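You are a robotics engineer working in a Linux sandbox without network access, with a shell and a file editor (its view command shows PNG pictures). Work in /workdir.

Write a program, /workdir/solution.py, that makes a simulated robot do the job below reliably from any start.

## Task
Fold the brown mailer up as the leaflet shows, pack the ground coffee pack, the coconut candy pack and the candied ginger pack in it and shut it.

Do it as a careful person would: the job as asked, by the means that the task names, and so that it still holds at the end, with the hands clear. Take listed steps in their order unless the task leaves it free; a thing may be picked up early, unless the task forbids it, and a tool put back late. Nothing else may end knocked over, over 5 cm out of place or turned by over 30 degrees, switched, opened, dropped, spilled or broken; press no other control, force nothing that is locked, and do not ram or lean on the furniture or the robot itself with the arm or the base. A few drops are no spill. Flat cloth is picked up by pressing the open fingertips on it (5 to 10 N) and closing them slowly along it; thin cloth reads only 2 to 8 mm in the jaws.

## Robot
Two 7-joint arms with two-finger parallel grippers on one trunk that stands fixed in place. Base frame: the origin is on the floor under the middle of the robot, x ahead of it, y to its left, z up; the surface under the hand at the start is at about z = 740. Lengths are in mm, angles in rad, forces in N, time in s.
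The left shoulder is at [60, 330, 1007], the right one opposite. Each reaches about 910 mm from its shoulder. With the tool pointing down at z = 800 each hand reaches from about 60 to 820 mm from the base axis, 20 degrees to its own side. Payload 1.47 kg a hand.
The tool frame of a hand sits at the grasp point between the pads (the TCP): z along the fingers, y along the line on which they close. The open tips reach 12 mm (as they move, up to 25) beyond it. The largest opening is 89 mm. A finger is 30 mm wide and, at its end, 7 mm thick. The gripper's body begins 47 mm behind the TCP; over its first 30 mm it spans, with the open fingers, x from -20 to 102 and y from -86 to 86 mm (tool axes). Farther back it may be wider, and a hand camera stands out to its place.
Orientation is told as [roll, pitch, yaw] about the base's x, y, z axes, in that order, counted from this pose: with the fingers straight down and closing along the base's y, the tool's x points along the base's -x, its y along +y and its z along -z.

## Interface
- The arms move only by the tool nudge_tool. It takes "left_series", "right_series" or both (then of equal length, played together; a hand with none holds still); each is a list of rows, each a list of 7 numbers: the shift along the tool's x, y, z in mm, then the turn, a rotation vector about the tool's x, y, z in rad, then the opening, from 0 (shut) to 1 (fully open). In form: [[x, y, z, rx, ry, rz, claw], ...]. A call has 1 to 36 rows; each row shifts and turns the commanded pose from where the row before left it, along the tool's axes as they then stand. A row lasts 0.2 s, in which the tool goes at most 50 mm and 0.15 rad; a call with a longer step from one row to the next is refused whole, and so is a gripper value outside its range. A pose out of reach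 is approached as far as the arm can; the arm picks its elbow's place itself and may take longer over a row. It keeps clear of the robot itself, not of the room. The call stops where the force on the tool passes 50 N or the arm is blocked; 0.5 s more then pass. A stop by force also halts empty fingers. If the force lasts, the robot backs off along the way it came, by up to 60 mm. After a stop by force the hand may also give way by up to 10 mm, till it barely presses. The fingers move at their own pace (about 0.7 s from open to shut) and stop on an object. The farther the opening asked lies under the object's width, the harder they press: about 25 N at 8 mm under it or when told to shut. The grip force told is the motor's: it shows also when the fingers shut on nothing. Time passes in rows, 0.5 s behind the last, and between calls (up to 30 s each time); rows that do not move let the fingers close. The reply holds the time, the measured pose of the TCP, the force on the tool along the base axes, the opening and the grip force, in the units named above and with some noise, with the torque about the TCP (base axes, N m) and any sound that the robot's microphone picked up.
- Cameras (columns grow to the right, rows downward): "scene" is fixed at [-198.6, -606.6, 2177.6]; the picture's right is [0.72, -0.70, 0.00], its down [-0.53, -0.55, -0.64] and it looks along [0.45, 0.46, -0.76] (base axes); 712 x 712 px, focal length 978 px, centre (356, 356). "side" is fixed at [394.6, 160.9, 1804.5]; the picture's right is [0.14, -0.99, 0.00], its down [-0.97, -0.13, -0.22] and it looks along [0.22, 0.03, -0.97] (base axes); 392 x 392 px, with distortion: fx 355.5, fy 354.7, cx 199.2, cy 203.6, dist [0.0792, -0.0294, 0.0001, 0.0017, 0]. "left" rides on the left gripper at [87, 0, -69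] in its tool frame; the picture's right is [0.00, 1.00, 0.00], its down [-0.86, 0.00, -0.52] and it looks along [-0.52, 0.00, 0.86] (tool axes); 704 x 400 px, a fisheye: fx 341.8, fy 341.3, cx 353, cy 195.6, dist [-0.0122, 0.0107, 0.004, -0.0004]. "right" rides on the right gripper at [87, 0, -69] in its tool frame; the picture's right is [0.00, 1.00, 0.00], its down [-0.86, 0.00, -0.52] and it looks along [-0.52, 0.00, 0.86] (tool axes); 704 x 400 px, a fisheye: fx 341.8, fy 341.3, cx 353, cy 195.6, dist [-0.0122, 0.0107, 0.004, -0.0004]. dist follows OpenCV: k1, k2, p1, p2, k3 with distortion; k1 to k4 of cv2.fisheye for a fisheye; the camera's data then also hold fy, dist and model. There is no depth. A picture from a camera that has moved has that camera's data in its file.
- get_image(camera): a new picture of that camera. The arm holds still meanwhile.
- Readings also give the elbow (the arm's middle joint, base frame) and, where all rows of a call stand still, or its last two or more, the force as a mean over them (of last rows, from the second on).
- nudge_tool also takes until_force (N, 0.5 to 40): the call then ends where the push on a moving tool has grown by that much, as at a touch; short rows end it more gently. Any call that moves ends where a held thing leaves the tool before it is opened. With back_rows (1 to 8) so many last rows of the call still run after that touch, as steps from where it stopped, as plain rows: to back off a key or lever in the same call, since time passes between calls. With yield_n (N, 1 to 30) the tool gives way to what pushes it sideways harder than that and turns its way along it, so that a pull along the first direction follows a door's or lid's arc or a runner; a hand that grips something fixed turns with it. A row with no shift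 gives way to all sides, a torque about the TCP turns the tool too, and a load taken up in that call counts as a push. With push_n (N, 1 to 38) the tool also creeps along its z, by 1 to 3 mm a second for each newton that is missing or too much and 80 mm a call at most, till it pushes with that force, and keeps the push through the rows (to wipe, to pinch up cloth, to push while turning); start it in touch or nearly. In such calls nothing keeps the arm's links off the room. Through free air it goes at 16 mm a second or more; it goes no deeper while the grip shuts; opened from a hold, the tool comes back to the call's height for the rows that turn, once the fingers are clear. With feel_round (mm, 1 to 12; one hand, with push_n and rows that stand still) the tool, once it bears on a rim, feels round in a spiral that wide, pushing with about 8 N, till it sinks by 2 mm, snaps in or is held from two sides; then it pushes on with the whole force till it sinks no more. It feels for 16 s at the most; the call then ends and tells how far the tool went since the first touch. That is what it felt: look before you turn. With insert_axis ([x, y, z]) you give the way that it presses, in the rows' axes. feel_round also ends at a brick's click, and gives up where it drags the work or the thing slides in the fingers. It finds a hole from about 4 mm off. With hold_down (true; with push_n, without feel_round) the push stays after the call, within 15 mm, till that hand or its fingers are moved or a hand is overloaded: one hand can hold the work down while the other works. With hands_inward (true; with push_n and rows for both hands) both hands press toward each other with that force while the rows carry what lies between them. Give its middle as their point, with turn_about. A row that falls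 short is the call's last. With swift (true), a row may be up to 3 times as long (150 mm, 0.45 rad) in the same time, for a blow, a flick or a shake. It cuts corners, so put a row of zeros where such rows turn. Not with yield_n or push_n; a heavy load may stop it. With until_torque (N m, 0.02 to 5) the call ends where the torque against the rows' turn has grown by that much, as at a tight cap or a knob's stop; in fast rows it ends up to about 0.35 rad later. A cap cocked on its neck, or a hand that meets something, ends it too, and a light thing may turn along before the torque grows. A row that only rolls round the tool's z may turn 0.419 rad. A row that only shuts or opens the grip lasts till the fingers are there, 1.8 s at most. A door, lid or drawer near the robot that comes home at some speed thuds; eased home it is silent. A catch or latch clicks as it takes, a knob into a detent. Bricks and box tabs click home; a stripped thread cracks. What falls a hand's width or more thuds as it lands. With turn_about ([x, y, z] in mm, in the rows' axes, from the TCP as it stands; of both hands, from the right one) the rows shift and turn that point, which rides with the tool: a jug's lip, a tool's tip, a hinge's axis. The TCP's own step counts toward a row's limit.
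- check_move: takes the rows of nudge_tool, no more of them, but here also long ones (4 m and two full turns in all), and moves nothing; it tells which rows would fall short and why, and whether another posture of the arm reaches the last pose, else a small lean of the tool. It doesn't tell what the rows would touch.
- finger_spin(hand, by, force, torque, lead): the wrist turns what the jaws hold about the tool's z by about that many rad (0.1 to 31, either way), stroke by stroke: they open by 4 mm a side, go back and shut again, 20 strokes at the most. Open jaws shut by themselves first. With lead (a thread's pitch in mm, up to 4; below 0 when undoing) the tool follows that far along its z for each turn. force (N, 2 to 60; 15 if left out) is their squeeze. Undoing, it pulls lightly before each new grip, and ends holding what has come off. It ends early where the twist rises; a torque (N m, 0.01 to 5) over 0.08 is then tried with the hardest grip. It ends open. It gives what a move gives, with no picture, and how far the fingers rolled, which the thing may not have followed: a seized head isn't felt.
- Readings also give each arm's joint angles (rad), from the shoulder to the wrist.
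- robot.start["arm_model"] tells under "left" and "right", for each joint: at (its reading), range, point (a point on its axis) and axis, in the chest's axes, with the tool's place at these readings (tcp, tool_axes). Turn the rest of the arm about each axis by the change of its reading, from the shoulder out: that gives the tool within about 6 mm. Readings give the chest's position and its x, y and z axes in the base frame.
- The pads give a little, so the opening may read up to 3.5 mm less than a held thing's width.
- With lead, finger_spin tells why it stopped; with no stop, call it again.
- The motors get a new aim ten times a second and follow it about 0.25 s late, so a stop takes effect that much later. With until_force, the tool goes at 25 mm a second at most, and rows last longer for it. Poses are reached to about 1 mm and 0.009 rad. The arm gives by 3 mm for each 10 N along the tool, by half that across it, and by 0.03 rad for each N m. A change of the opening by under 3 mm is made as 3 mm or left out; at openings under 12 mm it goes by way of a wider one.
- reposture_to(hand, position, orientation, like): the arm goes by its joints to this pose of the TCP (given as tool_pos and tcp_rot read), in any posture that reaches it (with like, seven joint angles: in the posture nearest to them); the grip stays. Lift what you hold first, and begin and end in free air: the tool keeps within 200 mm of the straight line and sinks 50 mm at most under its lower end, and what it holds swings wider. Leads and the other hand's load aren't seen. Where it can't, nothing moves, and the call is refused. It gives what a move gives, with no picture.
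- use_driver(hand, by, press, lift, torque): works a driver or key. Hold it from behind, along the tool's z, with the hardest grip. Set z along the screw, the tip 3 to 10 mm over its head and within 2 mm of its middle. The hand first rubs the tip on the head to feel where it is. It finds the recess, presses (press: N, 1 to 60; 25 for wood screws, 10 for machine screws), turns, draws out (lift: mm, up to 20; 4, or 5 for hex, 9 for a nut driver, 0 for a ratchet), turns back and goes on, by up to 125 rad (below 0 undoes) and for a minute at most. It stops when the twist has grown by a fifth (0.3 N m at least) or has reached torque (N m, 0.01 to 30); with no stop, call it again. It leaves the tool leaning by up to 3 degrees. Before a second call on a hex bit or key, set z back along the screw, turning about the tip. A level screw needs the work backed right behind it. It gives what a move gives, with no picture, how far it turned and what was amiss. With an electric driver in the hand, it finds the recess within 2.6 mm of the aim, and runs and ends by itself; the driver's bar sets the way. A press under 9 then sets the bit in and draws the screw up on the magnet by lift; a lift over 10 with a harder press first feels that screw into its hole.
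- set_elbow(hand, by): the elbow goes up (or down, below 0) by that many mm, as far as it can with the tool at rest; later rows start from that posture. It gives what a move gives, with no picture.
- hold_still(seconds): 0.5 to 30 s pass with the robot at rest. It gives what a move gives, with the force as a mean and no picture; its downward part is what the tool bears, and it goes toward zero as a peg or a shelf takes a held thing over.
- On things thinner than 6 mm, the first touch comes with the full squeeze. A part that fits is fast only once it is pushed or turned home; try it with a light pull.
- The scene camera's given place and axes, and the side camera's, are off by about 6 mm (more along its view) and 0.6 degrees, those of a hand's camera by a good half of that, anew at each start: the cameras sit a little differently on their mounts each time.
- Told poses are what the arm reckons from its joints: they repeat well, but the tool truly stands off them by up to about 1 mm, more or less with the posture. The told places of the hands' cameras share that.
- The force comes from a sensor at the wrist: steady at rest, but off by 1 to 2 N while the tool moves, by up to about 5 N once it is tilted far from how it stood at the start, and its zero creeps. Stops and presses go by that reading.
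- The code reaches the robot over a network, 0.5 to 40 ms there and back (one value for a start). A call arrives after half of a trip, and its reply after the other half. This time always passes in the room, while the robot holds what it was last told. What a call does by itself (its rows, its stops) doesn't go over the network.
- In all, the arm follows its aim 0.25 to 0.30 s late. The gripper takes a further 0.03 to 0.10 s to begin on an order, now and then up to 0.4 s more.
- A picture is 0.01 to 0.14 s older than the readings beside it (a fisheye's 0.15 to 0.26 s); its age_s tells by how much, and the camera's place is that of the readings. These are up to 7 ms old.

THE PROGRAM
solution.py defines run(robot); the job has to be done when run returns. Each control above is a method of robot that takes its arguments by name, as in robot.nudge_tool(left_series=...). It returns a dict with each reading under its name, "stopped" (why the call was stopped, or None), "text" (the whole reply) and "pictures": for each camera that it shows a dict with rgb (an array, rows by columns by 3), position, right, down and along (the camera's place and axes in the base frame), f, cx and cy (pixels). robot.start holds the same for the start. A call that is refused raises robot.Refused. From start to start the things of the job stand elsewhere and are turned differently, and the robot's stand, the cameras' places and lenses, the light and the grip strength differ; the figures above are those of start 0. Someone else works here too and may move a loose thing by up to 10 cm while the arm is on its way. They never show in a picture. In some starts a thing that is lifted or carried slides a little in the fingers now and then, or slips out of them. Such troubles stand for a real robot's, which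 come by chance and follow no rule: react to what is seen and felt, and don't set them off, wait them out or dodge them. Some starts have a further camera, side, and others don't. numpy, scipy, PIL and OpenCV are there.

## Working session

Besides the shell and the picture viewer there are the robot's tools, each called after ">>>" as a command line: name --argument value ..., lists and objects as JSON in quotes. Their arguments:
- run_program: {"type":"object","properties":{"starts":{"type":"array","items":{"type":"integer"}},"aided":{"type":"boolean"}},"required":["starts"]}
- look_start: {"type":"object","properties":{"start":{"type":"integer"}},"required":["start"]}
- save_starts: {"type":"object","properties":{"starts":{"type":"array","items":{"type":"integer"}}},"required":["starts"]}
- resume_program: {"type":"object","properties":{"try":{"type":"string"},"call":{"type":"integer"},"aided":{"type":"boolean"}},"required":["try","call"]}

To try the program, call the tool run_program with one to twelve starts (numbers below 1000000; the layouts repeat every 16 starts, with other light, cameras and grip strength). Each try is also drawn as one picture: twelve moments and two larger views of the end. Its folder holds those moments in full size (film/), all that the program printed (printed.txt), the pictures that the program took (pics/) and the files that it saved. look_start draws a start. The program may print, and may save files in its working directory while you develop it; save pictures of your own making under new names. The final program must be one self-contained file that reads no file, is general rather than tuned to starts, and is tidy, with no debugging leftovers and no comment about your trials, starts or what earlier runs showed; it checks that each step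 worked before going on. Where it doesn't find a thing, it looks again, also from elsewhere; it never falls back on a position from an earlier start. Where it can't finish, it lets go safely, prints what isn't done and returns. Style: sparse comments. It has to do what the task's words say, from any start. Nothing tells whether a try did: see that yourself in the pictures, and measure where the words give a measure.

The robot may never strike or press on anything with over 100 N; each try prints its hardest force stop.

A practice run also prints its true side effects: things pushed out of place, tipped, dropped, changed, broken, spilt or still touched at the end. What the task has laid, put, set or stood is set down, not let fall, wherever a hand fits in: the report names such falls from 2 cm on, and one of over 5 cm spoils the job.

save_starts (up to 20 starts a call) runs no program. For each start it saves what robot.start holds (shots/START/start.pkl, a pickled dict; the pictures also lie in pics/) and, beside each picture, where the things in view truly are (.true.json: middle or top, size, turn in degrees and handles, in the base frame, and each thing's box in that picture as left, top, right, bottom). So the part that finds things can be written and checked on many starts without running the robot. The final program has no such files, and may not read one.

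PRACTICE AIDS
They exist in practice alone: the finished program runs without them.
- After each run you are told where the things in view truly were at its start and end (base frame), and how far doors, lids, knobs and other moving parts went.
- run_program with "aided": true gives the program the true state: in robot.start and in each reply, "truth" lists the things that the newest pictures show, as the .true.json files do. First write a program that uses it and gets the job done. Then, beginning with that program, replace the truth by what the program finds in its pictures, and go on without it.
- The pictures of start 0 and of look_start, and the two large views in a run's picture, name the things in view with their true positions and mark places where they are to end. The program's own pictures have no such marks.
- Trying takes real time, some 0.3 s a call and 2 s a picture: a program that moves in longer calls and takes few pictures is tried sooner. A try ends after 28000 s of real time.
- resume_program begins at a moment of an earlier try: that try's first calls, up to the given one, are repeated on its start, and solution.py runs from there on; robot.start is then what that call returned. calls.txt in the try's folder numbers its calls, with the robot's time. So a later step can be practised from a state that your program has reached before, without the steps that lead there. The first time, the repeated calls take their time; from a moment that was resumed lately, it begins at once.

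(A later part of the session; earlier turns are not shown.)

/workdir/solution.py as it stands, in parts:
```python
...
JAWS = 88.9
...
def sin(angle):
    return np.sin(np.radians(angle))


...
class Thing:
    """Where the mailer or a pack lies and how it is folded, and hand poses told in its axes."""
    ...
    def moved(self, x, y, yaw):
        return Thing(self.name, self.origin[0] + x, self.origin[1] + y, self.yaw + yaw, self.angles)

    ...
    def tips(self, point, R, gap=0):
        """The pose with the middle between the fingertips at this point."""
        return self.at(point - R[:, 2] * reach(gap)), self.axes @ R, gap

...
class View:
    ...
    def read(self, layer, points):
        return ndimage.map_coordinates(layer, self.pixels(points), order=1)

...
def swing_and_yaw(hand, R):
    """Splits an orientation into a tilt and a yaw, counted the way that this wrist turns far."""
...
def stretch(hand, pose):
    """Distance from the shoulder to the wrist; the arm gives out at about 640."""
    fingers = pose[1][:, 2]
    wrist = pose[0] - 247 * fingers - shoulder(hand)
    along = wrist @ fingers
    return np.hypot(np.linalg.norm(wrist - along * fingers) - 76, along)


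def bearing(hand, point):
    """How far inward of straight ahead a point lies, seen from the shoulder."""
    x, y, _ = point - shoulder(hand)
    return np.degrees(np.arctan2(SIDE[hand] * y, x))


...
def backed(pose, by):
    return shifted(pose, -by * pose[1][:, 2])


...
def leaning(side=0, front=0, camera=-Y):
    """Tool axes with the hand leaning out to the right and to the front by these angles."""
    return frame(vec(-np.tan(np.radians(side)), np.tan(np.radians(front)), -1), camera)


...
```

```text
truly, at the end (base frame, mm): brown mailer middle [534.0, -7.0, 741.0], turned -90.0 degrees; ground coffee pack middle [541.0, 49.0, 754.0], turned -91.0 degrees; brown mailer inside top [538.0, -7.0, 743.0], turned -90.0 degrees; coconut candy pack middle [539.0, -65.0, 754.0], turned -89.0 degrees; candied ginger pack middle [537.0, -6.0, 754.0], turned 89.0 degrees; brown mailer right wall top middle [533.0, -107.0, 794.0], turned to 92.9 degrees (shut 90.0, open 0.0); brown mailer left wall top middle [535.0, 93.0, 794.0], turned to 91.5 degrees (shut 90.0, open 0.0); brown mailer right front ear middle [504.0, -107.0, 767.0], turned to 89.4 degrees (shut 90.0, open 0.0); brown mailer left front ear middle [505.0, 93.0, 767.0], turned to 89.4 degrees (shut 90.0, open 0.0); brown mailer right outer wall middle [533.0, -110.0, 768.0], turned to 89.5 degrees (shut 90.0, open 0.0); brown mailer right lid wing middle [534.0, -97.0, 773.0], turned to 96.2 degrees (shut 90.0, open 0.0); brown mailer left lid wing middle [535.0, 83.0, 773.0], turned to 95.3 degrees (shut 90.0, open 0.0); brown mailer left outer wall middle [535.0, 97.0, 768.0], turned to 89.5 degrees (shut 90.0, open 0.0); brown mailer right inner wall middle [533.0, -103.0, 768.0], turned to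 86.3 degrees (shut 90.0, open 0.0); brown mailer left inner wall middle [535.0, 90.0, 769.0], turned to 87.8 degrees (shut 90.0, open 0.0); brown mailer right back ear middle [562.0, -107.0, 766.0], turned to 89.4 degrees (shut 90.0, open 0.0)
truly, parts that move: brown mailer right front ear turns from 90 (shut) to 0 (open) degrees: -0 at the start, -8.5 to 158.6 on the way, 89.4 at the end; brown mailer front wall turns from 90 (shut) to 0 (open) degrees: 0 at the start, 0 to 138.8 on the way, 89.2 at the end; brown mailer left front ear turns from 90 (shut) to 0 (open) degrees: -0 at the start, -8.5 to 157.2 on the way, 89.4 at the end; brown mailer right inner wall turns from 90 (shut) to 0 (open) degrees: 0 at the start, 0 to 110.2 on the way, 86.3 at the end; brown mailer right wall top turns from 90 (shut) to 0 (open) degrees: 0 at the start, 0 to 99 on the way, 92.9 at the end; brown mailer right outer wall turns from 90 (shut) to 0 (open) degrees: -0 at the start, -0 to 90.5 on the way, 89.5 at the end; brown mailer left outer wall turns from 90 (shut) to 0 (open) degrees: -0 at the start, -0.1 to 90.5 on the way, 89.5 at the end; brown mailer left wall top turns from 90 (shut) to 0 (open) degrees: -0 at the start, -0.2 to 98.9 on the way, 91.5 at the end
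Trying to bring the blank to the edge: nothing bears under the fingers
The mailer is packed and shut.

start 1011: the program ran to its end; ended at 1150 s after 616 calls; force stops 0; side effects: none; picture: runs/064_start1011/film.png
truly, at the start (base frame, mm): brown mailer middle [579.0, -25.0, 741.0], turned -100.0 degrees; ground coffee pack middle [772.0, 155.0, 751.0], turned 94.0 degrees; brown mailer inside top [583.0, -25.0, 743.0], turned -100.0 degrees; coconut candy pack middle [681.0, -294.0, 751.0], turned 81.0 degrees; candied ginger pack middle [760.0, -416.0, 751.0], turned -57.0 degrees; brown mailer left front ear middle [525.0, 109.0, 741.0], turned to -0.0 degrees (shut 90.0, open 0.0); brown mailer front wall middle [502.0, -11.0, 741.0], turned to 0.0 degrees (shut 90.0, open 0.0); brown mailer left outer wall middle [602.0, 103.0, 741.0], turned to -0.0 degrees (shut 90.0, open 0.0); brown mailer left wall top middle [607.0, 133.0, 741.0], turned to -0.0 degrees (shut 90.0, open 0.0); brown mailer left inner wall middle [612.0, 161.0, 741.0], turned to 0.0 degrees (shut 90.0, open 0.0); brown mailer right inner wall middle [545.0, -211.0, 741.0], turned to 0.0 degrees (shut 90.0, open 0.0); brown mailer right wall top middle [550.0, -182.0, 741.0], turned to 0.0 degrees (shut 90.0, open 0.0); brown mailer right back ear middle [632.0, -159.0, 741.0], turned to 0.0 degrees (shut 90.0, open 0.0); brown mailer right outer wall middle [556.0, -153.0, 741.0], turned to -0.0 degrees (shut 90.0, open 0.0); brown mailer left back ear middle [676.0, 82.0, 741.0], turned to 0.0 degrees (shut 90.0, open 0.0); brown mailer right front ear middle [481.0, -131.0, 741.0], turned to -0.0 degrees (shut 90.0, open 0.0)
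truly, at the end (base frame, mm): brown mailer middle [587.0, -1.0, 741.0], turned -89.0 degrees; ground coffee pack middle [589.0, 57.0, 754.0], turned -89.0 degrees; brown mailer inside top [591.0, -1.0, 743.0], turned -89.0 degrees; candied ginger pack middle [593.0, -2.0, 754.0], turned 91.0 degrees; brown mailer left wall top middle [585.0, 100.0, 794.0], turned to 94.8 degrees (shut 90.0, open 0.0); brown mailer right wall top middle [588.0, -101.0, 794.0], turned to 93.3 degrees (shut 90.0, open 0.0); brown mailer right front ear middle [558.0, -101.0, 767.0], turned to 89.4 degrees (shut 90.0, open 0.0); brown mailer left front ear middle [556.0, 99.0, 767.0], turned to 89.4 degrees (shut 90.0, open 0.0); brown mailer left outer wall middle [585.0, 103.0, 768.0], turned to 89.5 degrees (shut 90.0, open 0.0); brown mailer right lid wing middle [588.0, -91.0, 773.0], turned to 96.3 degrees (shut 90.0, open 0.0); brown mailer right outer wall middle [588.0, -104.0, 768.0], turned to 89.5 degrees (shut 90.0, open 0.0); brown mailer left lid wing middle [586.0, 89.0, 773.0], turned to 97.0 degrees (shut 90.0, open 0.0); brown mailer right inner wall middle [588.0, -97.0, 768.0], turned to 85.9 degrees (shut 90.0, open 0.0); brown mailer left inner wall middle [585.0, 96.0, 768.0], turned to 84.4 degrees (shut 90.0, open 0.0); brown mailer left back ear middle [614.0, 100.0, 766.0], turned to 89.4 degrees (shut 90.0, open 0.0); brown mailer right back ear middle [616.0, -100.0, 766.0], turned to 89.4 degrees (shut 90.0, open 0.0)
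truly, parts that move: brown mailer left front ear turns from 90 (shut) to 0 (open) degrees: -0 at the start, -11.2 to 160.5 on the way, 89.4 at the end; brown mailer front wall turns from 90 (shut) to 0 (open) degrees: 0 at the start, 0 to 140 on the way, 89.2 at the end; brown mailer left outer wall turns from 90 (shut) to 0 (open) degrees: -0 at the start, -0.1 to 90.5 on the way, 89.5 at the end; brown mailer left wall top turns from 90 (shut) to 0 (open) degrees: -0 at the start, -0.2 to 98.5 on the way, 94.8 at the end; brown mailer left inner wall turns from 90 (shut) to 0 (open) degrees: 0 at the start, 0 to 110.1 on the way, 84.4 at the end; brown mailer right inner wall turns from 90 (shut) to 0 (open) degrees: 0 at the start, 0 to 110.1 on the way, 85.9 at the end; brown mailer right wall top turns from 90 (shut) to 0 (open) degrees: 0 at the start, 0 to 98.4 on the way, 93.3 at the end; brown mailer right back ear turns from 90 (shut) to 0 (open) degrees: 0 at the start, -1.3 to 152.8 on the way, 89.4 at the end
The mailer is packed and shut.

start 1012: the program ran to its end; ended at 1167 s after 629 calls; force stops 0; side effects: none; picture: runs/064_start1012/film.png
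truly, at the start (base frame, mm): brown mailer middle [544.0, 13.0, 741.0], turned -63.0 degrees; ground coffee pack middle [581.0, 308.0, 751.0], turned 102.0 degrees; brown mailer inside top [548.0, 14.0, 743.0], turned -63.0 degrees; coconut candy pack middle [591.0, -294.0, 751.0], turned -63.0 degrees; candied ginger pack middle [718.0, -229.0, 751.0], turned -77.0 degrees; brown mailer left inner wall middle [460.0, 182.0, 741.0], turned to 0.0 degrees (shut 90.0, open 0.0); brown mailer left wall top middle [473.0, 156.0, 741.0], turned to 0.0 degrees (shut 90.0, open 0.0); brown mailer left outer wall middle [486.0, 129.0, 741.0], turned to -0.0 degrees (shut 90.0, open 0.0); brown mailer left front ear middle [421.0, 88.0, 741.0], turned to -0.0 degrees (shut 90.0, open 0.0); brown mailer left back ear middle [558.0, 156.0, 741.0], turned to 0.0 degrees (shut 90.0, open 0.0); brown mailer front wall middle [475.0, -22.0, 741.0], turned to 0.0 degrees (shut 90.0, open 0.0); brown mailer left lid wing middle [633.0, 181.0, 741.0], turned to 0.0 degrees (shut 90.0, open 0.0); brown mailer right front ear middle [530.0, -131.0, 741.0], turned to -0.0 degrees (shut 90.0, open 0.0); brown mailer back wall middle [614.0, 48.0, 741.0], turned to -0.0 degrees (shut 90.0, open 0.0); brown mailer lid middle [682.0, 82.0, 741.0], turned to -0.0 degrees (shut 90.0, open 0.0); brown mailer right wall top middle [616.0, -130.0, 741.0], turned to 0.0 degrees (shut 90.0, open 0.0)
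truly, at the end (base frame, mm): brown mailer middle [534.0, 2.0, 741.0], turned -90.0 degrees; ground coffee pack middle [539.0, 58.0, 754.0], turned -90.0 degrees; brown mailer inside top [538.0, 2.0, 743.0], turned -90.0 degrees; coconut candy pack middle [538.0, -57.0, 754.0], turned 91.0 degrees; candied ginger pack middle [537.0, 3.0, 754.0], turned 90.0 degrees; brown mailer right wall top middle [534.0, -98.0, 794.0], turned to 93.1 degrees (shut 90.0, open 0.0); brown mailer left wall top middle [535.0, 102.0, 794.0], turned to 94.3 degrees (shut 90.0, open 0.0); brown mailer right front ear middle [504.0, -98.0, 767.0], turned to 89.4 degrees (shut 90.0, open 0.0); brown mailer left front ear middle [505.0, 102.0, 767.0], turned to 89.4 degrees (shut 90.0, open 0.0); brown mailer right lid wing middle [535.0, -88.0, 773.0], turned to 96.2 degrees (shut 90.0, open 0.0); brown mailer right outer wall middle [534.0, -102.0, 768.0], turned to 89.5 degrees (shut 90.0, open 0.0); brown mailer right inner wall middle [534.0, -95.0, 768.0], turned to 86.1 degrees (shut 90.0, open 0.0); brown mailer left outer wall middle [535.0, 105.0, 768.0], turned to 89.5 degrees (shut 90.0, open 0.0); brown mailer left lid wing middle [535.0, 92.0, 773.0], turned to 95.6 degrees (shut 90.0, open 0.0); brown mailer left inner wall middle [535.0, 98.0, 768.0], turned to 84.9 degrees (shut 90.0, open 0.0); brown mailer right back ear middle [563.0, -98.0, 766.0], turned to 89.4 degrees (shut 90.0, open 0.0)
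truly, parts that move: brown mailer left inner wall turns from 90 (shut) to 0 (open) degrees: 0 at the start, 0 to 109.9 on the way, 84.9 at the end; brown mailer left wall top turns from 90 (shut) to 0 (open) degrees: 0 at the start, -0.2 to 99 on the way, 94.3 at the end; brown mailer left outer wall turns from 90 (shut) to 0 (open) degrees: -0 at the start, -0.1 to 90.5 on the way, 89.5 at the end; brown mailer left front ear turns from 90 (shut) to 0 (open) degrees: -0 at the start, -9.9 to 160 on the way, 89.4 at the end; brown mailer left back ear turns from 90 (shut) to 0 (open) degrees: 0 at the start, -10.2 to 151.1 on the way, 89.4 at the end; brown mailer front wall turns from 90 (shut) to 0 (open) degrees: 0 at the start, 0 to 139.4 on the way, 89.2 at the end; brown mailer left lid wing turns from 90 (shut) to 0 (open) degrees: 0 at the start, 0 to 164 on the way, 95.6 at the end; brown mailer right front ear turns from 90 (shut) to 0 (open) degrees: -0 at the start, -9.9 to 160.1 on the way, 89.4 at the end
Trying to put the coconut pack in: the coconut pack slipped
The mailer is packed and shut.

start 1013: the program ran to its end; ended at 1180 s after 644 calls; force stops 0; side effects: none; picture: runs/064_start1013/film.png
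truly, at the start (base frame, mm): brown mailer middle [612.0, 123.0, 741.0], turned 13.0 degrees; ground coffee pack middle [626.0, 475.0, 751.0], turned -90.0 degrees; brown mailer inside top [611.0, 127.0, 743.0], turned 13.0 degrees; coconut candy pack middle [710.0, -220.0, 751.0], turned 70.0 degrees; candied ginger pack middle [638.0, -69.0, 751.0], turned -73.0 degrees; brown mailer left front ear middle [510.0, 21.0, 741.0], turned to -0.0 degrees (shut 90.0, open 0.0); brown mailer left lid wing middle [469.0, 249.0, 741.0], turned to 0.0 degrees (shut 90.0, open 0.0); brown mailer left inner wall middle [428.0, 81.0, 741.0], turned to -0.0 degrees (shut 90.0, open 0.0); brown mailer left back ear middle [476.0, 170.0, 741.0], turned to 0.0 degrees (shut 90.0, open 0.0); brown mailer left wall top middle [456.0, 87.0, 741.0], turned to -0.0 degrees (shut 90.0, open 0.0); brown mailer left outer wall middle [486.0, 94.0, 741.0], turned to -0.0 degrees (shut 90.0, open 0.0); brown mailer front wall middle [630.0, 48.0, 741.0], turned to 0.0 degrees (shut 90.0, open 0.0); brown mailer tuck flap middle [561.0, 345.0, 741.0], turned to -0.0 degrees (shut 90.0, open 0.0); brown mailer lid middle [577.0, 274.0, 741.0], turned to -0.0 degrees (shut 90.0, open 0.0); brown mailer back wall middle [594.0, 200.0, 741.0], turned to -0.0 degrees (shut 90.0, open 0.0)
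truly, at the end (base frame, mm): brown mailer middle [534.0, -6.0, 741.0], turned -91.0 degrees; ground coffee pack middle [540.0, 51.0, 754.0], turned 89.0 degrees; brown mailer inside top [538.0, -6.0, 743.0], turned -91.0 degrees; coconut candy pack middle [541.0, -64.0, 754.0], turned -92.0 degrees; candied ginger pack middle [544.0, -10.0, 754.0], turned 88.0 degrees; brown mailer right wall top middle [531.0, -106.0, 794.0], turned to 93.0 degrees (shut 90.0, open 0.0); brown mailer left wall top middle [537.0, 95.0, 795.0], turned to 90.5 degrees (shut 90.0, open 0.0); brown mailer right front ear middle [502.0, -105.0, 767.0], turned to 89.4 degrees (shut 90.0, open 0.0); brown mailer left front ear middle [507.0, 95.0, 767.0], turned to 89.4 degrees (shut 90.0, open 0.0); brown mailer right outer wall middle [531.0, -109.0, 768.0], turned to 89.5 degrees (shut 90.0, open 0.0); brown mailer right lid wing middle [532.0, -96.0, 773.0], turned to 94.5 degrees (shut 90.0, open 0.0); brown mailer right inner wall middle [531.0, -102.0, 768.0], turned to 86.2 degrees (shut 90.0, open 0.0); brown mailer left outer wall middle [537.0, 98.0, 768.0], turned to 89.5 degrees (shut 90.0, open 0.0); brown mailer left lid wing middle [537.0, 84.0, 773.0], turned to 95.8 degrees (shut 90.0, open 0.0); brown mailer left inner wall middle [536.0, 91.0, 769.0], turned to 88.8 degrees (shut 90.0, open 0.0); brown mailer right back ear middle [560.0, -107.0, 766.0], turned to 89.4 degrees (shut 90.0, open 0.0)
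truly, parts that move: brown mailer left front ear turns from 90 (shut) to 0 (open) degrees: -0 at the start, -9.8 to 158.7 on the way, 89.4 at the end; brown mailer left lid wing turns from 90 (shut) to 0 (open) degrees: 0 at the start, 0 to 164.6 on the way, 95.8 at the end; brown mailer left inner wall turns from 90 (shut) to 0 (open) degrees: -0 at the start, -0 to 110.6 on the way, 88.8 at the end; brown mailer left back ear turns from 90 (shut) to 0 (open) degrees: 0 at the start, -6.7 to 156.5 on the way, 89.4 at the end; brown mailer left wall top turns from 90 (shut) to 0 (open) degrees: -0 at the start, -0.2 to 99.1 on the way, 90.5 at the end; brown mailer left outer wall turns from 90 (shut) to 0 (open) degrees: -0 at the start, -0.1 to 90.5 on the way, 89.5 at the end; brown mailer front wall turns from 90 (shut) to 0 (open) degrees: 0 at the start, 0 to 139.3 on the way, 89.2 at the end; brown mailer tuck flap turns from 90 (shut) to 0 (open) degrees: -0 at the start, -0 to 117.8 on the way, 88 at the end
The mailer is packed and shut.

start 1014: the program ran to its end; ended at 1247 s after 706 calls; force stops 0; side effects: none; picture: runs/064_start1014/film.png
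truly, at the start (base frame, mm): brown mailer middle [685.0, -60.0, 741.0], turned 104.0 degrees; ground coffee pack middle [687.0, 341.0, 751.0], turned 26.0 degrees; brown mailer inside top [682.0, -61.0, 743.0], turned 104.0 degrees; coconut candy pack middle [880.0, -351.0, 751.0], turned -165.0 degrees; candied ginger pack middle [668.0, -361.0, 751.0], turned -4.0 degrees; brown mailer right lid wing middle [508.0, 10.0, 741.0], turned to 0.0 degrees (shut 90.0, open 0.0); brown mailer right back ear middle [582.0, 40.0, 741.0], turned to 0.0 degrees (shut 90.0, open 0.0); brown mailer right inner wall middle [640.0, 123.0, 741.0], turned to 0.0 degrees (shut 90.0, open 0.0); brown mailer right wall top middle [647.0, 95.0, 741.0], turned to 0.0 degrees (shut 90.0, open 0.0); brown mailer right outer wall middle [654.0, 66.0, 741.0], turned to -0.0 degrees (shut 90.0, open 0.0); brown mailer lid middle [535.0, -98.0, 741.0], turned to -0.0 degrees (shut 90.0, open 0.0); brown mailer tuck flap middle [465.0, -115.0, 741.0], turned to -0.0 degrees (shut 90.0, open 0.0); brown mailer back wall middle [610.0, -79.0, 741.0], turned to -0.0 degrees (shut 90.0, open 0.0); brown mailer right front ear middle [730.0, 77.0, 741.0], turned to -0.0 degrees (shut 90.0, open 0.0); brown mailer left lid wing middle [562.0, -206.0, 741.0], turned to 0.0 degrees (shut 90.0, open 0.0); brown mailer front wall middle [761.0, -42.0, 741.0], turned to 0.0 degrees (shut 90.0, open 0.0)
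truly, at the end (base frame, mm): brown mailer middle [625.0, -6.0, 741.0], turned -90.0 degrees; ground coffee pack middle [629.0, 52.0, 754.0], turned -91.0 degrees; brown mailer inside top [629.0, -6.0, 743.0], turned -90.0 degrees; coconut candy pack middle [630.0, -61.0, 754.0], turned -91.0 degrees; candied ginger pack middle [630.0, -7.0, 754.0], turned 90.0 degrees; brown mailer right wall top middle [624.0, -106.0, 794.0], turned to 93.1 degrees (shut 90.0, open 0.0); brown mailer left wall top middle [626.0, 95.0, 794.0], turned to 92.1 degrees (shut 90.0, open 0.0); brown mailer right front ear middle [595.0, -106.0, 767.0], turned to 89.4 degrees (shut 90.0, open 0.0); brown mailer left front ear middle [596.0, 95.0, 767.0], turned to 89.4 degrees (shut 90.0, open 0.0); brown mailer right outer wall middle [624.0, -109.0, 768.0], turned to 89.5 degrees (shut 90.0, open 0.0); brown mailer right lid wing middle [625.0, -95.0, 773.0], turned to 98.7 degrees (shut 90.0, open 0.0); brown mailer left outer wall middle [626.0, 98.0, 768.0], turned to 89.5 degrees (shut 90.0, open 0.0); brown mailer left lid wing middle [626.0, 85.0, 773.0], turned to 95.1 degrees (shut 90.0, open 0.0); brown mailer right inner wall middle [624.0, -102.0, 768.0], turned to 86.1 degrees (shut 90.0, open 0.0); brown mailer left inner wall middle [626.0, 91.0, 769.0], turned to 87.1 degrees (shut 90.0, open 0.0); brown mailer right back ear middle [653.0, -106.0, 766.0], turned to 89.4 degrees (shut 90.0, open 0.0)
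truly, parts that move: brown mailer right lid wing turns from 90 (shut) to 0 (open) degrees: 0 at the start, 0 to 165.8 on the way, 98.7 at the end; brown mailer right back ear turns from 90 (shut) to 0 (open) degrees: 0 at the start, -1.2 to 155.6 on the way, 89.4 at the end; brown mailer right inner wall turns from 90 (shut) to 0 (open) degrees: 0 at the start, 0 to 110 on the way, 86.1 at the end; brown mailer right wall top turns from 90 (shut) to 0 (open) degrees: 0 at the start, 0 to 98.6 on the way, 93.1 at the end; brown mailer right outer wall turns from 90 (shut) to 0 (open) degrees: -0 at the start, -0 to 90.5 on the way, 89.5 at the end; brown mailer lid turns from 90 (shut) to 0 (open) degrees: -0 at the start, -12.4 to 91.4 on the way, 91.4 at the end; brown mailer tuck flap turns from 90 (shut) to 0 (open) degrees: -0 at the start, -0 to 117.8 on the way, 88.1 at the end; brown mailer back wall turns from 90 (shut) to 0 (open) degrees: -0 at the start, -0 to 138.8 on the way, 91.2 at the end
Trying to fold the right wing: the right wing stands at 80 degrees only
The mailer is packed and shut.

start 1016: the program ran to its end; ended at 1174 s after 659 calls; force stops 0; side effects: none; picture: runs/064_start1016/film.png
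truly, at the start (base frame, mm): brown mailer middle [604.0, -128.0, 741.0], turned -128.0 degrees; ground coffee pack middle [624.0, 220.0, 751.0], turned -49.0 degrees; brown mailer inside top [607.0, -131.0, 743.0], turned -128.0 degrees; coconut candy pack middle [612.0, -358.0, 751.0], turned 166.0 degrees; candied ginger pack middle [644.0, -491.0, 751.0], turned -43.0 degrees; brown mailer right inner wall middle [489.0, -278.0, 741.0], turned to 0.0 degrees (shut 90.0, open 0.0); brown mailer left front ear middle [618.0, 15.0, 741.0], turned to -0.0 degrees (shut 90.0, open 0.0); brown mailer right wall top middle [506.0, -255.0, 741.0], turned to 0.0 degrees (shut 90.0, open 0.0); brown mailer front wall middle [543.0, -81.0, 741.0], turned to 0.0 degrees (shut 90.0, open 0.0); brown mailer right outer wall middle [525.0, -231.0, 741.0], turned to -0.0 degrees (shut 90.0, open 0.0); brown mailer right front ear middle [469.0, -178.0, 741.0], turned to -0.0 degrees (shut 90.0, open 0.0); brown mailer right back ear middle [590.0, -272.0, 741.0], turned to 0.0 degrees (shut 90.0, open 0.0); brown mailer left outer wall middle [684.0, -25.0, 741.0], turned to -0.0 degrees (shut 90.0, open 0.0); brown mailer left wall top middle [702.0, -2.0, 741.0], turned to 0.0 degrees (shut 90.0, open 0.0); brown mailer left inner wall middle [720.0, 21.0, 741.0], turned to 0.0 degrees (shut 90.0, open 0.0); brown mailer right lid wing middle [659.0, -311.0, 741.0], turned to 0.0 degrees (shut 90.0, open 0.0)
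truly, at the end (base frame, mm): brown mailer middle [534.0, -4.0, 741.0], turned -91.0 degrees; ground coffee pack middle [539.0, 54.0, 754.0], turned -91.0 degrees; brown mailer inside top [538.0, -4.0, 743.0], turned -91.0 degrees; coconut candy pack middle [539.0, -62.0, 754.0], turned -91.0 degrees; candied ginger pack middle [541.0, -7.0, 754.0], turned 89.0 degrees; brown mailer right wall top middle [531.0, -104.0, 794.0], turned to 93.1 degrees (shut 90.0, open 0.0); brown mailer left wall top middle [536.0, 96.0, 794.0], turned to 91.4 degrees (shut 90.0, open 0.0); brown mailer right front ear middle [502.0, -104.0, 767.0], turned to 89.4 degrees (shut 90.0, open 0.0); brown mailer left front ear middle [507.0, 97.0, 767.0], turned to 89.4 degrees (shut 90.0, open 0.0); brown mailer right outer wall middle [531.0, -108.0, 768.0], turned to 89.5 degrees (shut 90.0, open 0.0); brown mailer right lid wing middle [532.0, -94.0, 773.0], turned to 95.7 degrees (shut 90.0, open 0.0); brown mailer right inner wall middle [532.0, -100.0, 768.0], turned to 86.1 degrees (shut 90.0, open 0.0); brown mailer left outer wall middle [536.0, 99.0, 768.0], turned to 89.5 degrees (shut 90.0, open 0.0); brown mailer left lid wing middle [536.0, 86.0, 773.0], turned to 96.6 degrees (shut 90.0, open 0.0); brown mailer left inner wall middle [536.0, 92.0, 769.0], turned to 87.9 degrees (shut 90.0, open 0.0); brown mailer right back ear middle [560.0, -105.0, 766.0], turned to 89.4 degrees (shut 90.0, open 0.0)
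truly, parts that move: brown mailer right inner wall turns from 90 (shut) to 0 (open) degrees: 0 at the start, 0 to 110 on the way, 86.1 at the end; brown mailer left front ear turns from 90 (shut) to 0 (open) degrees: -0 at the start, -9.1 to 159.9 on the way, 89.4 at the end; brown mailer right wall top turns from 90 (shut) to 0 (open) degrees: 0 at the start, 0 to 99.1 on the way, 93.1 at the end; brown mailer front wall turns from 90 (shut) to 0 (open) degrees: 0 at the start, 0 to 139 on the way, 89.2 at the end; brown mailer right outer wall turns from 90 (shut) to 0 (open) degrees: -0 at the start, -0 to 90.5 on the way, 89.5 at the end; brown mailer right front ear turns from 90 (shut) to 0 (open) degrees: -0 at the start, -9.1 to 159.1 on the way, 89.4 at the end; brown mailer right back ear turns from 90 (shut) to 0 (open) degrees: 0 at the start, -1.1 to 154.5 on the way, 89.4 at the end; brown mailer left outer wall turns from 90 (shut) to 0 (open) degrees: -0 at the start, -0.2 to 90.5 on the way, 89.5 at the end
Trying to put the coffee pack in: the coffee pack slipped
The mailer is packed and shut.

start 1017: the program ran to its end; ended at 1169 s after 667 calls; force stops 0; side effects: none; picture: runs/064_start1017/film.png
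truly, at the start (base frame, mm): brown mailer middle [650.0, -45.0, 741.0], turned 89.0 degrees; ground coffee pack middle [547.0, 319.0, 751.0], turned 15.0 degrees; brown mailer inside top [646.0, -45.0, 743.0], turned 89.0 degrees; coconut candy pack middle [457.0, -234.0, 751.0], turned -149.0 degrees; candied ginger pack middle [655.0, -342.0, 751.0], turned 124.0 degrees; brown mailer left inner wall middle [647.0, -234.0, 741.0], turned to 0.0 degrees (shut 90.0, open 0.0); brown mailer left back ear middle [571.0, -166.0, 741.0], turned to 0.0 degrees (shut 90.0, open 0.0); brown mailer left wall top middle [647.0, -205.0, 741.0], turned to -0.0 degrees (shut 90.0, open 0.0); brown mailer left lid wing middle [493.0, -154.0, 741.0], turned to 0.0 degrees (shut 90.0, open 0.0); brown mailer left outer wall middle [648.0, -175.0, 741.0], turned to -0.0 degrees (shut 90.0, open 0.0); brown mailer left front ear middle [724.0, -168.0, 741.0], turned to -0.0 degrees (shut 90.0, open 0.0); brown mailer right lid wing middle [496.0, 69.0, 741.0], turned to 0.0 degrees (shut 90.0, open 0.0); brown mailer back wall middle [571.0, -44.0, 741.0], turned to -0.0 degrees (shut 90.0, open 0.0); brown mailer lid middle [495.0, -43.0, 741.0], turned to -0.0 degrees (shut 90.0, open 0.0); brown mailer tuck flap middle [422.0, -41.0, 741.0], turned to -0.0 degrees (shut 90.0, open 0.0); brown mailer right back ear middle [575.0, 79.0, 741.0], turned to 0.0 degrees (shut 90.0, open 0.0)
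truly, at the end (base frame, mm): brown mailer middle [487.0, -6.0, 741.0], turned -91.0 degrees; ground coffee pack middle [493.0, 51.0, 754.0], turned -92.0 degrees; brown mailer inside top [491.0, -6.0, 743.0], turned -91.0 degrees; coconut candy pack middle [491.0, -61.0, 754.0], turned -90.0 degrees; candied ginger pack middle [491.0, -7.0, 754.0], turned -91.0 degrees; brown mailer right wall top middle [485.0, -106.0, 794.0], turned to 92.9 degrees (shut 90.0, open 0.0); brown mailer left wall top middle [489.0, 94.0, 794.0], turned to 92.0 degrees (shut 90.0, open 0.0); brown mailer right front ear middle [456.0, -106.0, 767.0], turned to 89.4 degrees (shut 90.0, open 0.0); brown mailer left front ear middle [459.0, 95.0, 767.0], turned to 89.4 degrees (shut 90.0, open 0.0); brown mailer right outer wall middle [485.0, -109.0, 768.0], turned to 89.5 degrees (shut 90.0, open 0.0); brown mailer right lid wing middle [486.0, -96.0, 773.0], turned to 96.6 degrees (shut 90.0, open 0.0); brown mailer right inner wall middle [486.0, -102.0, 768.0], turned to 86.3 degrees (shut 90.0, open 0.0); brown mailer left outer wall middle [489.0, 98.0, 768.0], turned to 89.5 degrees (shut 90.0, open 0.0); brown mailer left lid wing middle [489.0, 84.0, 773.0], turned to 96.1 degrees (shut 90.0, open 0.0); brown mailer left inner wall middle [489.0, 90.0, 769.0], turned to 87.2 degrees (shut 90.0, open 0.0); brown mailer right back ear middle [514.0, -107.0, 766.0], turned to 89.4 degrees (shut 90.0, open 0.0)
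truly, parts that move: brown mailer left inner wall turns from 90 (shut) to 0 (open) degrees: 0 at the start, 0 to 110.3 on the way, 87.2 at the end; brown mailer left back ear turns from 90 (shut) to 0 (open) degrees: 0 at the start, -8.9 to 154.7 on the way, 89.4 at the end; brown mailer left wall top turns from 90 (shut) to 0 (open) degrees: -0 at the start, -0.2 to 98.6 on the way, 92 at the end; brown mailer left lid wing turns from 90 (shut) to 0 (open) degrees: 0 at the start, 0 to 165.5 on the way, 96.1 at the end; brown mailer left outer wall turns from 90 (shut) to 0 (open) degrees: -0 at the start, -0.1 to 90.5 on the way, 89.5 at the end; brown mailer left front ear turns from 90 (shut) to 0 (open) degrees: -0 at the start, -9 to 157.7 on the way, 89.4 at the end; brown mailer right lid wing turns from 90 (shut) to 0 (open) degrees: 0 at the start, 0 to 166.2 on the way, 96.6 at the end; brown mailer back wall turns from 90 (shut) to 0 (open) degrees: -0 at the start, -0 to 140.3 on the way, 91.2 at the end
The mailer is packed and shut.

start 1018: the program ran to its end; ended at 1181 s after 689 calls; force stops 0; side effects: none; picture: runs/064_start1018/film.png
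truly, at the start (base frame, mm): brown mailer middle [675.0, 28.0, 741.0], turned 63.0 degrees; ground coffee pack middle [558.0, 272.0, 751.0], turned 116.0 degrees; brown mailer inside top [671.0, 30.0, 743.0], turned 63.0 degrees; coconut candy pack middle [557.0, -300.0, 751.0], turned 85.0 degrees; candied ginger pack middle [822.0, -378.0, 751.0], turned 47.0 degrees; brown mailer tuck flap middle [473.0, 132.0, 741.0], turned to -0.0 degrees (shut 90.0, open 0.0); brown mailer lid middle [537.0, 99.0, 741.0], turned to -0.0 degrees (shut 90.0, open 0.0); brown mailer left lid wing middle [486.0, 0.0, 741.0], turned to 0.0 degrees (shut 90.0, open 0.0); brown mailer right lid wing middle [587.0, 198.0, 741.0], turned to 0.0 degrees (shut 90.0, open 0.0); brown mailer back wall middle [605.0, 64.0, 741.0], turned to -0.0 degrees (shut 90.0, open 0.0); brown mailer left back ear middle [551.0, -45.0, 741.0], turned to 0.0 degrees (shut 90.0, open 0.0); brown mailer right back ear middle [662.0, 172.0, 741.0], turned to 0.0 degrees (shut 90.0, open 0.0); brown mailer left inner wall middle [588.0, -140.0, 741.0], turned to 0.0 degrees (shut 90.0, open 0.0); brown mailer left outer wall middle [615.0, -87.0, 741.0], turned to -0.0 degrees (shut 90.0, open 0.0); brown mailer right outer wall middle [734.0, 144.0, 741.0], turned to -0.0 degrees (shut 90.0, open 0.0); brown mailer left wall top middle [602.0, -114.0, 741.0], turned to 0.0 degrees (shut 90.0, open 0.0)
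truly, at the end (base frame, mm): brown mailer middle [587.0, 1.0, 741.0], turned -90.0 degrees; ground coffee pack middle [592.0, 59.0, 754.0], turned 90.0 degrees; brown mailer inside top [591.0, 1.0, 743.0], turned -90.0 degrees; coconut candy pack middle [591.0, -55.0, 754.0], turned -91.0 degrees; candied ginger pack middle [593.0, 0.0, 754.0], turned 90.0 degrees; brown mailer right wall top middle [587.0, -100.0, 794.0], turned to 93.1 degrees (shut 90.0, open 0.0); brown mailer left wall top middle [587.0, 101.0, 794.0], turned to 93.2 degrees (shut 90.0, open 0.0); brown mailer right front ear middle [557.0, -100.0, 767.0], turned to 89.4 degrees (shut 90.0, open 0.0); brown mailer left front ear middle [558.0, 101.0, 767.0], turned to 89.4 degrees (shut 90.0, open 0.0); brown mailer right lid wing middle [588.0, -90.0, 773.0], turned to 95.5 degrees (shut 90.0, open 0.0); brown mailer right outer wall middle [587.0, -103.0, 768.0], turned to 89.5 degrees (shut 90.0, open 0.0); brown mailer left outer wall middle [587.0, 104.0, 768.0], turned to 89.5 degrees (shut 90.0, open 0.0); brown mailer left lid wing middle [588.0, 91.0, 773.0], turned to 94.9 degrees (shut 90.0, open 0.0); brown mailer right inner wall middle [587.0, -96.0, 768.0], turned to 86.1 degrees (shut 90.0, open 0.0); brown mailer left inner wall middle [587.0, 97.0, 768.0], turned to 86.0 degrees (shut 90.0, open 0.0); brown mailer right back ear middle [616.0, -100.0, 766.0], turned to 89.4 degrees (shut 90.0, open 0.0)
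truly, parts that move: brown mailer tuck flap turns from 90 (shut) to 0 (open) degrees: -0 at the start, -0 to 113.8 on the way, 88 at the end; brown mailer lid turns from 90 (shut) to 0 (open) degrees: -0 at the start, -12.2 to 91.5 on the way, 91.5 at the end; brown mailer left lid wing turns from 90 (shut) to 0 (open) degrees: 0 at the start, 0 to 162.9 on the way, 94.9 at the end; brown mailer right lid wing turns from 90 (shut) to 0 (open) degrees: 0 at the start, 0 to 163.3 on the way, 95.5 at the end; brown mailer back wall turns from 90 (shut) to 0 (open) degrees: -0 at the start, -0 to 139.9 on the way, 91.2 at the end; brown mailer left back ear turns from 90 (shut) to 0 (open) degrees: 0 at the start, -7.9 to 153.5 on the way, 89.4 at the end; brown mailer right back ear turns from 90 (shut) to 0 (open) degrees: 0 at the start, -1.2 to 153.2 on the way, 89.4 at the end; brown mailer left inner wall turns from 90 (shut) to 0 (open) degrees: 0 at the start, 0 to 110.6 on the way, 86 at the end
The mailer is packed and shut.

start 1020: the program ran to its end; ended at 1082 s after 581 calls; force stops 0; side effects: none; picture: runs/064_start1020/film.png
truly, at the start (base frame, mm): brown mailer middle [518.0, -87.0, 741.0], turned -87.0 degrees; ground coffee pack middle [441.0, 233.0, 751.0], turned 163.0 degrees; brown mailer inside top [522.0, -87.0, 743.0], turned -87.0 degrees; coconut candy pack middle [475.0, -390.0, 751.0], turned -26.0 degrees; candied ginger pack middle [602.0, -340.0, 751.0], turned 120.0 degrees; brown mailer right front ear middle [449.0, -214.0, 741.0], turned to -0.0 degrees (shut 90.0, open 0.0); brown mailer left front ear middle [435.0, 31.0, 741.0], turned to -0.0 degrees (shut 90.0, open 0.0); brown mailer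 left inner wall middle [508.0, 101.0, 741.0], turned to 0.0 degrees (shut 90.0, open 0.0); brown mailer left wall top middle [510.0, 72.0, 741.0], turned to -0.0 degrees (shut 90.0, open 0.0); brown mailer left outer wall middle [511.0, 43.0, 741.0], turned to -0.0 degrees (shut 90.0, open 0.0); brown mailer right wall top middle [527.0, -247.0, 741.0], turned to 0.0 degrees (shut 90.0, open 0.0); brown mailer right outer wall middle [526.0, -217.0, 741.0], turned to -0.0 degrees (shut 90.0, open 0.0); brown mailer right inner wall middle [529.0, -276.0, 741.0], turned to 0.0 degrees (shut 90.0, open 0.0); brown mailer front wall middle [441.0, -92.0, 741.0], turned to 0.0 degrees (shut 90.0, open 0.0); brown mailer left back ear middle [588.0, 39.0, 741.0], turned to 0.0 degrees (shut 90.0, open 0.0); brown mailer right back ear middle [602.0, -205.0, 741.0], turned to 0.0 degrees (shut 90.0, open 0.0)
truly, at the end (base frame, mm): brown mailer middle [490.0, 3.0, 741.0], turned -91.0 degrees; brown mailer inside top [494.0, 3.0, 743.0], turned -91.0 degrees; candied ginger pack middle [496.0, 2.0, 754.0], turned -91.0 degrees; brown mailer right wall top middle [489.0, -98.0, 794.0], turned to 93.1 degrees (shut 90.0, open 0.0); brown mailer left wall top middle [491.0, 103.0, 794.0], turned to 91.1 degrees (shut 90.0, open 0.0); brown mailer left front ear middle [462.0, 103.0, 767.0], turned to 89.4 degrees (shut 90.0, open 0.0); brown mailer right outer wall middle [489.0, -101.0, 768.0], turned to 89.5 degrees (shut 90.0, open 0.0); brown mailer right lid wing middle [490.0, -87.0, 773.0], turned to 96.3 degrees (shut 90.0, open 0.0); brown mailer right inner wall middle [489.0, -94.0, 768.0], turned to 86.1 degrees (shut 90.0, open 0.0); brown mailer left outer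 wall middle [491.0, 106.0, 768.0], turned to 89.5 degrees (shut 90.0, open 0.0); brown mailer left lid wing middle [492.0, 92.0, 773.0], turned to 97.4 degrees (shut 90.0, open 0.0); brown mailer left inner wall middle [491.0, 99.0, 769.0], turned to 88.1 degrees (shut 90.0, open 0.0); brown mailer right back ear middle [518.0, -98.0, 766.0], turned to 89.4 degrees (shut 90.0, open 0.0); brown mailer left back ear middle [520.0, 103.0, 766.0], turned to 89.4 degrees (shut 90.0, open 0.0); brown mailer lid middle [490.0, 3.0, 792.0], turned to 91.4 degrees (shut 90.0, open 0.0); brown mailer front wall middle [438.0, 3.0, 768.0], turned to 89.2 degrees (shut 90.0, open 0.0)
truly, parts that move: brown mailer right front ear turns from 90 (shut) to 0 (open) degrees: -0 at the start, -7.7 to 156.6 on the way, 89.4 at the end; brown mailer left front ear turns from 90 (shut) to 0 (open) degrees: -0 at the start, -7.7 to 156.7 on the way, 89.4 at the end; brown mailer left inner wall turns from 90 (shut) to 0 (open) degrees: 0 at the start, 0 to 110.3 on the way, 88.1 at the end; brown mailer left wall top turns from 90 (shut) to 0 (open) degrees: -0 at the start, -0.2 to 98.7 on the way, 91.1 at the end; brown mailer left outer wall turns from 90 (shut) to 0 (open) degrees: -0 at the start, -0.1 to 90.5 on the way, 89.5 at the end; brown mailer right wall top turns from 90 (shut) to 0 (open) degrees: 0 at the start, 0 to 99.2 on the way, 93.1 at the end; brown mailer right outer wall turns from 90 (shut) to 0 (open) degrees: -0 at the start, -0 to 90.5 on the way, 89.5 at the end; brown mailer right inner wall turns from 90 (shut) to 0 (open) degrees: 0 at the start, 0 to 110.5 on the way, 86.1 at the end
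The mailer is packed and shut.

start 1023: the program ran to its end; ended at 1254 s after 684 calls; force stops 0; side effects: none; picture: runs/064_start1023/film.png
truly, at the start (base frame, mm): brown mailer middle [633.0, 36.0, 741.0], turned 152.0 degrees; ground coffee pack middle [574.0, 273.0, 751.0], turned 92.0 degrees; brown mailer inside top [632.0, 33.0, 743.0], turned 152.0 degrees; coconut candy pack middle [601.0, -257.0, 751.0], turned 100.0 degrees; candied ginger pack middle [483.0, -292.0, 751.0], turned -99.0 degrees; brown mailer tuck flap middle [527.0, -164.0, 741.0], turned to -0.0 degrees (shut 90.0, open 0.0); brown mailer right inner wall middle [466.0, 125.0, 741.0], turned to 0.0 degrees (shut 90.0, open 0.0); brown mailer right wall top middle [492.0, 111.0, 741.0], turned to -0.0 degrees (shut 90.0, open 0.0); brown mailer left lid wing middle [659.0, -153.0, 741.0], turned to 0.0 degrees (shut 90.0, open 0.0); brown mailer right outer wall middle [518.0, 97.0, 741.0], turned to -0.0 degrees (shut 90.0, open 0.0); brown mailer right front ear middle [561.0, 161.0, 741.0], turned to -0.0 degrees (shut 90.0, open 0.0); brown mailer lid middle [561.0, -100.0, 741.0], turned to -0.0 degrees (shut 90.0, open 0.0); brown mailer right back ear middle [490.0, 26.0, 741.0], turned to 0.0 degrees (shut 90.0, open 0.0); brown mailer left back ear middle [706.0, -88.0, 741.0], turned to 0.0 degrees (shut 90.0, open 0.0); brown mailer right lid wing middle [463.0, -49.0, 741.0], turned to 0.0 degrees (shut 90.0, open 0.0); brown mailer back wall middle [597.0, -33.0, 741.0], turned to -0.0 degrees (shut 90.0, open 0.0)
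truly, at the end (base frame, mm): brown mailer middle [537.0, -3.0, 741.0], turned -88.0 degrees; ground coffee pack middle [539.0, 54.0, 754.0], turned -88.0 degrees; brown mailer inside top [541.0, -3.0, 743.0], turned -88.0 degrees; coconut candy pack middle [547.0, -59.0, 754.0], turned -87.0 degrees; candied ginger pack middle [546.0, -2.0, 754.0], turned 92.0 degrees; brown mailer left wall top middle [533.0, 97.0, 794.0], turned to 92.4 degrees (shut 90.0, open 0.0); brown mailer right wall top middle [542.0, -103.0, 794.0], turned to 93.0 degrees (shut 90.0, open 0.0); brown mailer left front ear middle [504.0, 96.0, 767.0], turned to 89.4 degrees (shut 90.0, open 0.0); brown mailer right front ear middle [512.0, -104.0, 767.0], turned to 89.4 degrees (shut 90.0, open 0.0); brown mailer left outer wall middle [533.0, 101.0, 768.0], turned to 89.5 degrees (shut 90.0, open 0.0); brown mailer left lid wing middle [535.0, 87.0, 773.0], turned to 96.0 degrees (shut 90.0, open 0.0); brown mailer left inner wall middle [534.0, 94.0, 769.0], turned to 86.8 degrees (shut 90.0, open 0.0); brown mailer right lid wing middle [542.0, -94.0, 773.0], turned to 91.4 degrees (shut 90.0, open 0.0); brown mailer right outer wall middle [542.0, -106.0, 768.0], turned to 89.5 degrees (shut 90.0, open 0.0); brown mailer right inner wall middle [541.0, -99.0, 768.0], turned to 86.2 degrees (shut 90.0, open 0.0); brown mailer left back ear middle [562.0, 98.0, 766.0], turned to 89.4 degrees (shut 90.0, open 0.0)
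truly, parts that move: brown mailer tuck flap turns from 90 (shut) to 0 (open) degrees: -0 at the start, -0 to 114.6 on the way, 88.1 at the end; brown mailer right inner wall turns from 90 (shut) to 0 (open) degrees: 0 at the start, 0 to 109.7 on the way, 86.2 at the end; brown mailer right wall top turns from 90 (shut) to 0 (open) degrees: -0 at the start, -0 to 99 on the way, 93 at the end; brown mailer left lid wing turns from 90 (shut) to 0 (open) degrees: 0 at the start, 0 to 164.6 on the way, 96 at the end; brown mailer right outer wall turns from 90 (shut) to 0 (open) degrees: -0 at the start, -0 to 90.5 on the way, 89.5 at the end; brown mailer right front ear turns from 90 (shut) to 0 (open) degrees: -0 at the start, -4.3 to 158.6 on the way, 89.4 at the end; brown mailer lid turns from 90 (shut) to 0 (open) degrees: -0 at the start, -12.2 to 91.4 on the way, 91.4 at the end; brown mailer right back ear turns from 90 (shut) to 0 (open) degrees: 0 at the start, -1.2 to 153.3 on the way, 89.4 at the end
Trying to fold the right wing: the right wing stands at 82 degrees only
The mailer is packed and shut.
```

```bash
cd /workdir; sed -n 28,62p runs/064_start1008/calls.txt | cut -c1-130; ls runs/064_start1008/pics | grep png | tr '\n' ' ' | cut -c1-700; cat > dev/t4.py <<'EOF'
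G={}
exec(open('/workdir/solution.py').read(),G); globals().update(G)
p=Thing('ginger pack',865,-108,163)
for hand,lean,width,turn in itertools.product(['right'],(12,25,35,45,-25,-35,-50,-60),(44,70),(0,180)):
    across=p.moved(0,0,turn+90*(width>44))
    pose=*across.tips(max(10,3+15*abs(sin(lean)))*Z,leaning(0,lean),width)[:2],min(width+30,JAWS)
    if stretch(hand,pose)<680: print(hand,lean,width,turn,round(stretch(hand,pose)),round(stretch(hand,backed(pose,110))),round(swing_and_yaw(hand,pose[1])[1]+bearing(hand,pose[0])),pose[1][:,2].round(2))
EOF
python3 dev/t4.py
```

```text
28 45.5 s nudge_tool
29 47.3 s nudge_tool
30 48.8 s nudge_tool
31 52.8 s nudge_tool
32 53.5 s nudge_tool
33 53.5 s get_image
34 54.7 s nudge_tool
35 56.6 s nudge_tool
36 58.2 s nudge_tool
37 59.7 s nudge_tool
38 60.9 s nudge_tool
39 61.6 s nudge_tool
40 62.3 s nudge_tool
41 63.1 s nudge_tool
42 63.1 s get_image
43 63.9 s nudge_tool
44 65.3 s nudge_tool
45 66.6 s nudge_tool
46 68.3 s nudge_tool
47 69.1 s nudge_tool
48 70.4 s nudge_tool
49 71.7 s nudge_tool
50 72.4 s nudge_tool
51 77.6 s nudge_tool
52 78.3 s nudge_tool
53 78.4 s get_image
54 78.4 s get_image
55 79.3 s nudge_tool
56 80.6 s nudge_tool
57 81.8 s nudge_tool
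58 82.5 s nudge_tool
59 83.3 s nudge_tool
60 84.6 s nudge_tool
61 85.8 s nudge_tool
62 86.5 s nudge_tool
000_left.png 000_right.png 000_scene.png 000_side.png 001_left.png 002_right.png 008_left.png 009_right.png 013_left.png 014_right.png 017_left.png 018_right.png 023_right.png 040_left.png 050_left.png 064_left.png 065_right.png 078_left.png 079_right.png 091_left.png 092_right.png 105_left.png 106_right.png 
right 25 70 0 673 637 33 [ 0.4  -0.12 -0.91]
right 35 70 0 647 595 33 [ 0.55 -0.17 -0.82]
right 45 70 0 628 562 33 [ 0.68 -0.21 -0.71]
right -25 70 180 673 637 213 [ 0.4  -0.12 -0.91]
right -35 70 180 647 595 213 [ 0.55 -0.17 -0.82]
right -50 44 0 677 647 121 [ 0.22  0.73 -0.64]
right -50 70 180 621 549 213 [ 0.73 -0.22 -0.64]
right -60 44 0 674 643 121 [ 0.25  0.83 -0.5 ]
right -60 70 180 612 532 213 [ 0.83 -0.25 -0.5 ]
```

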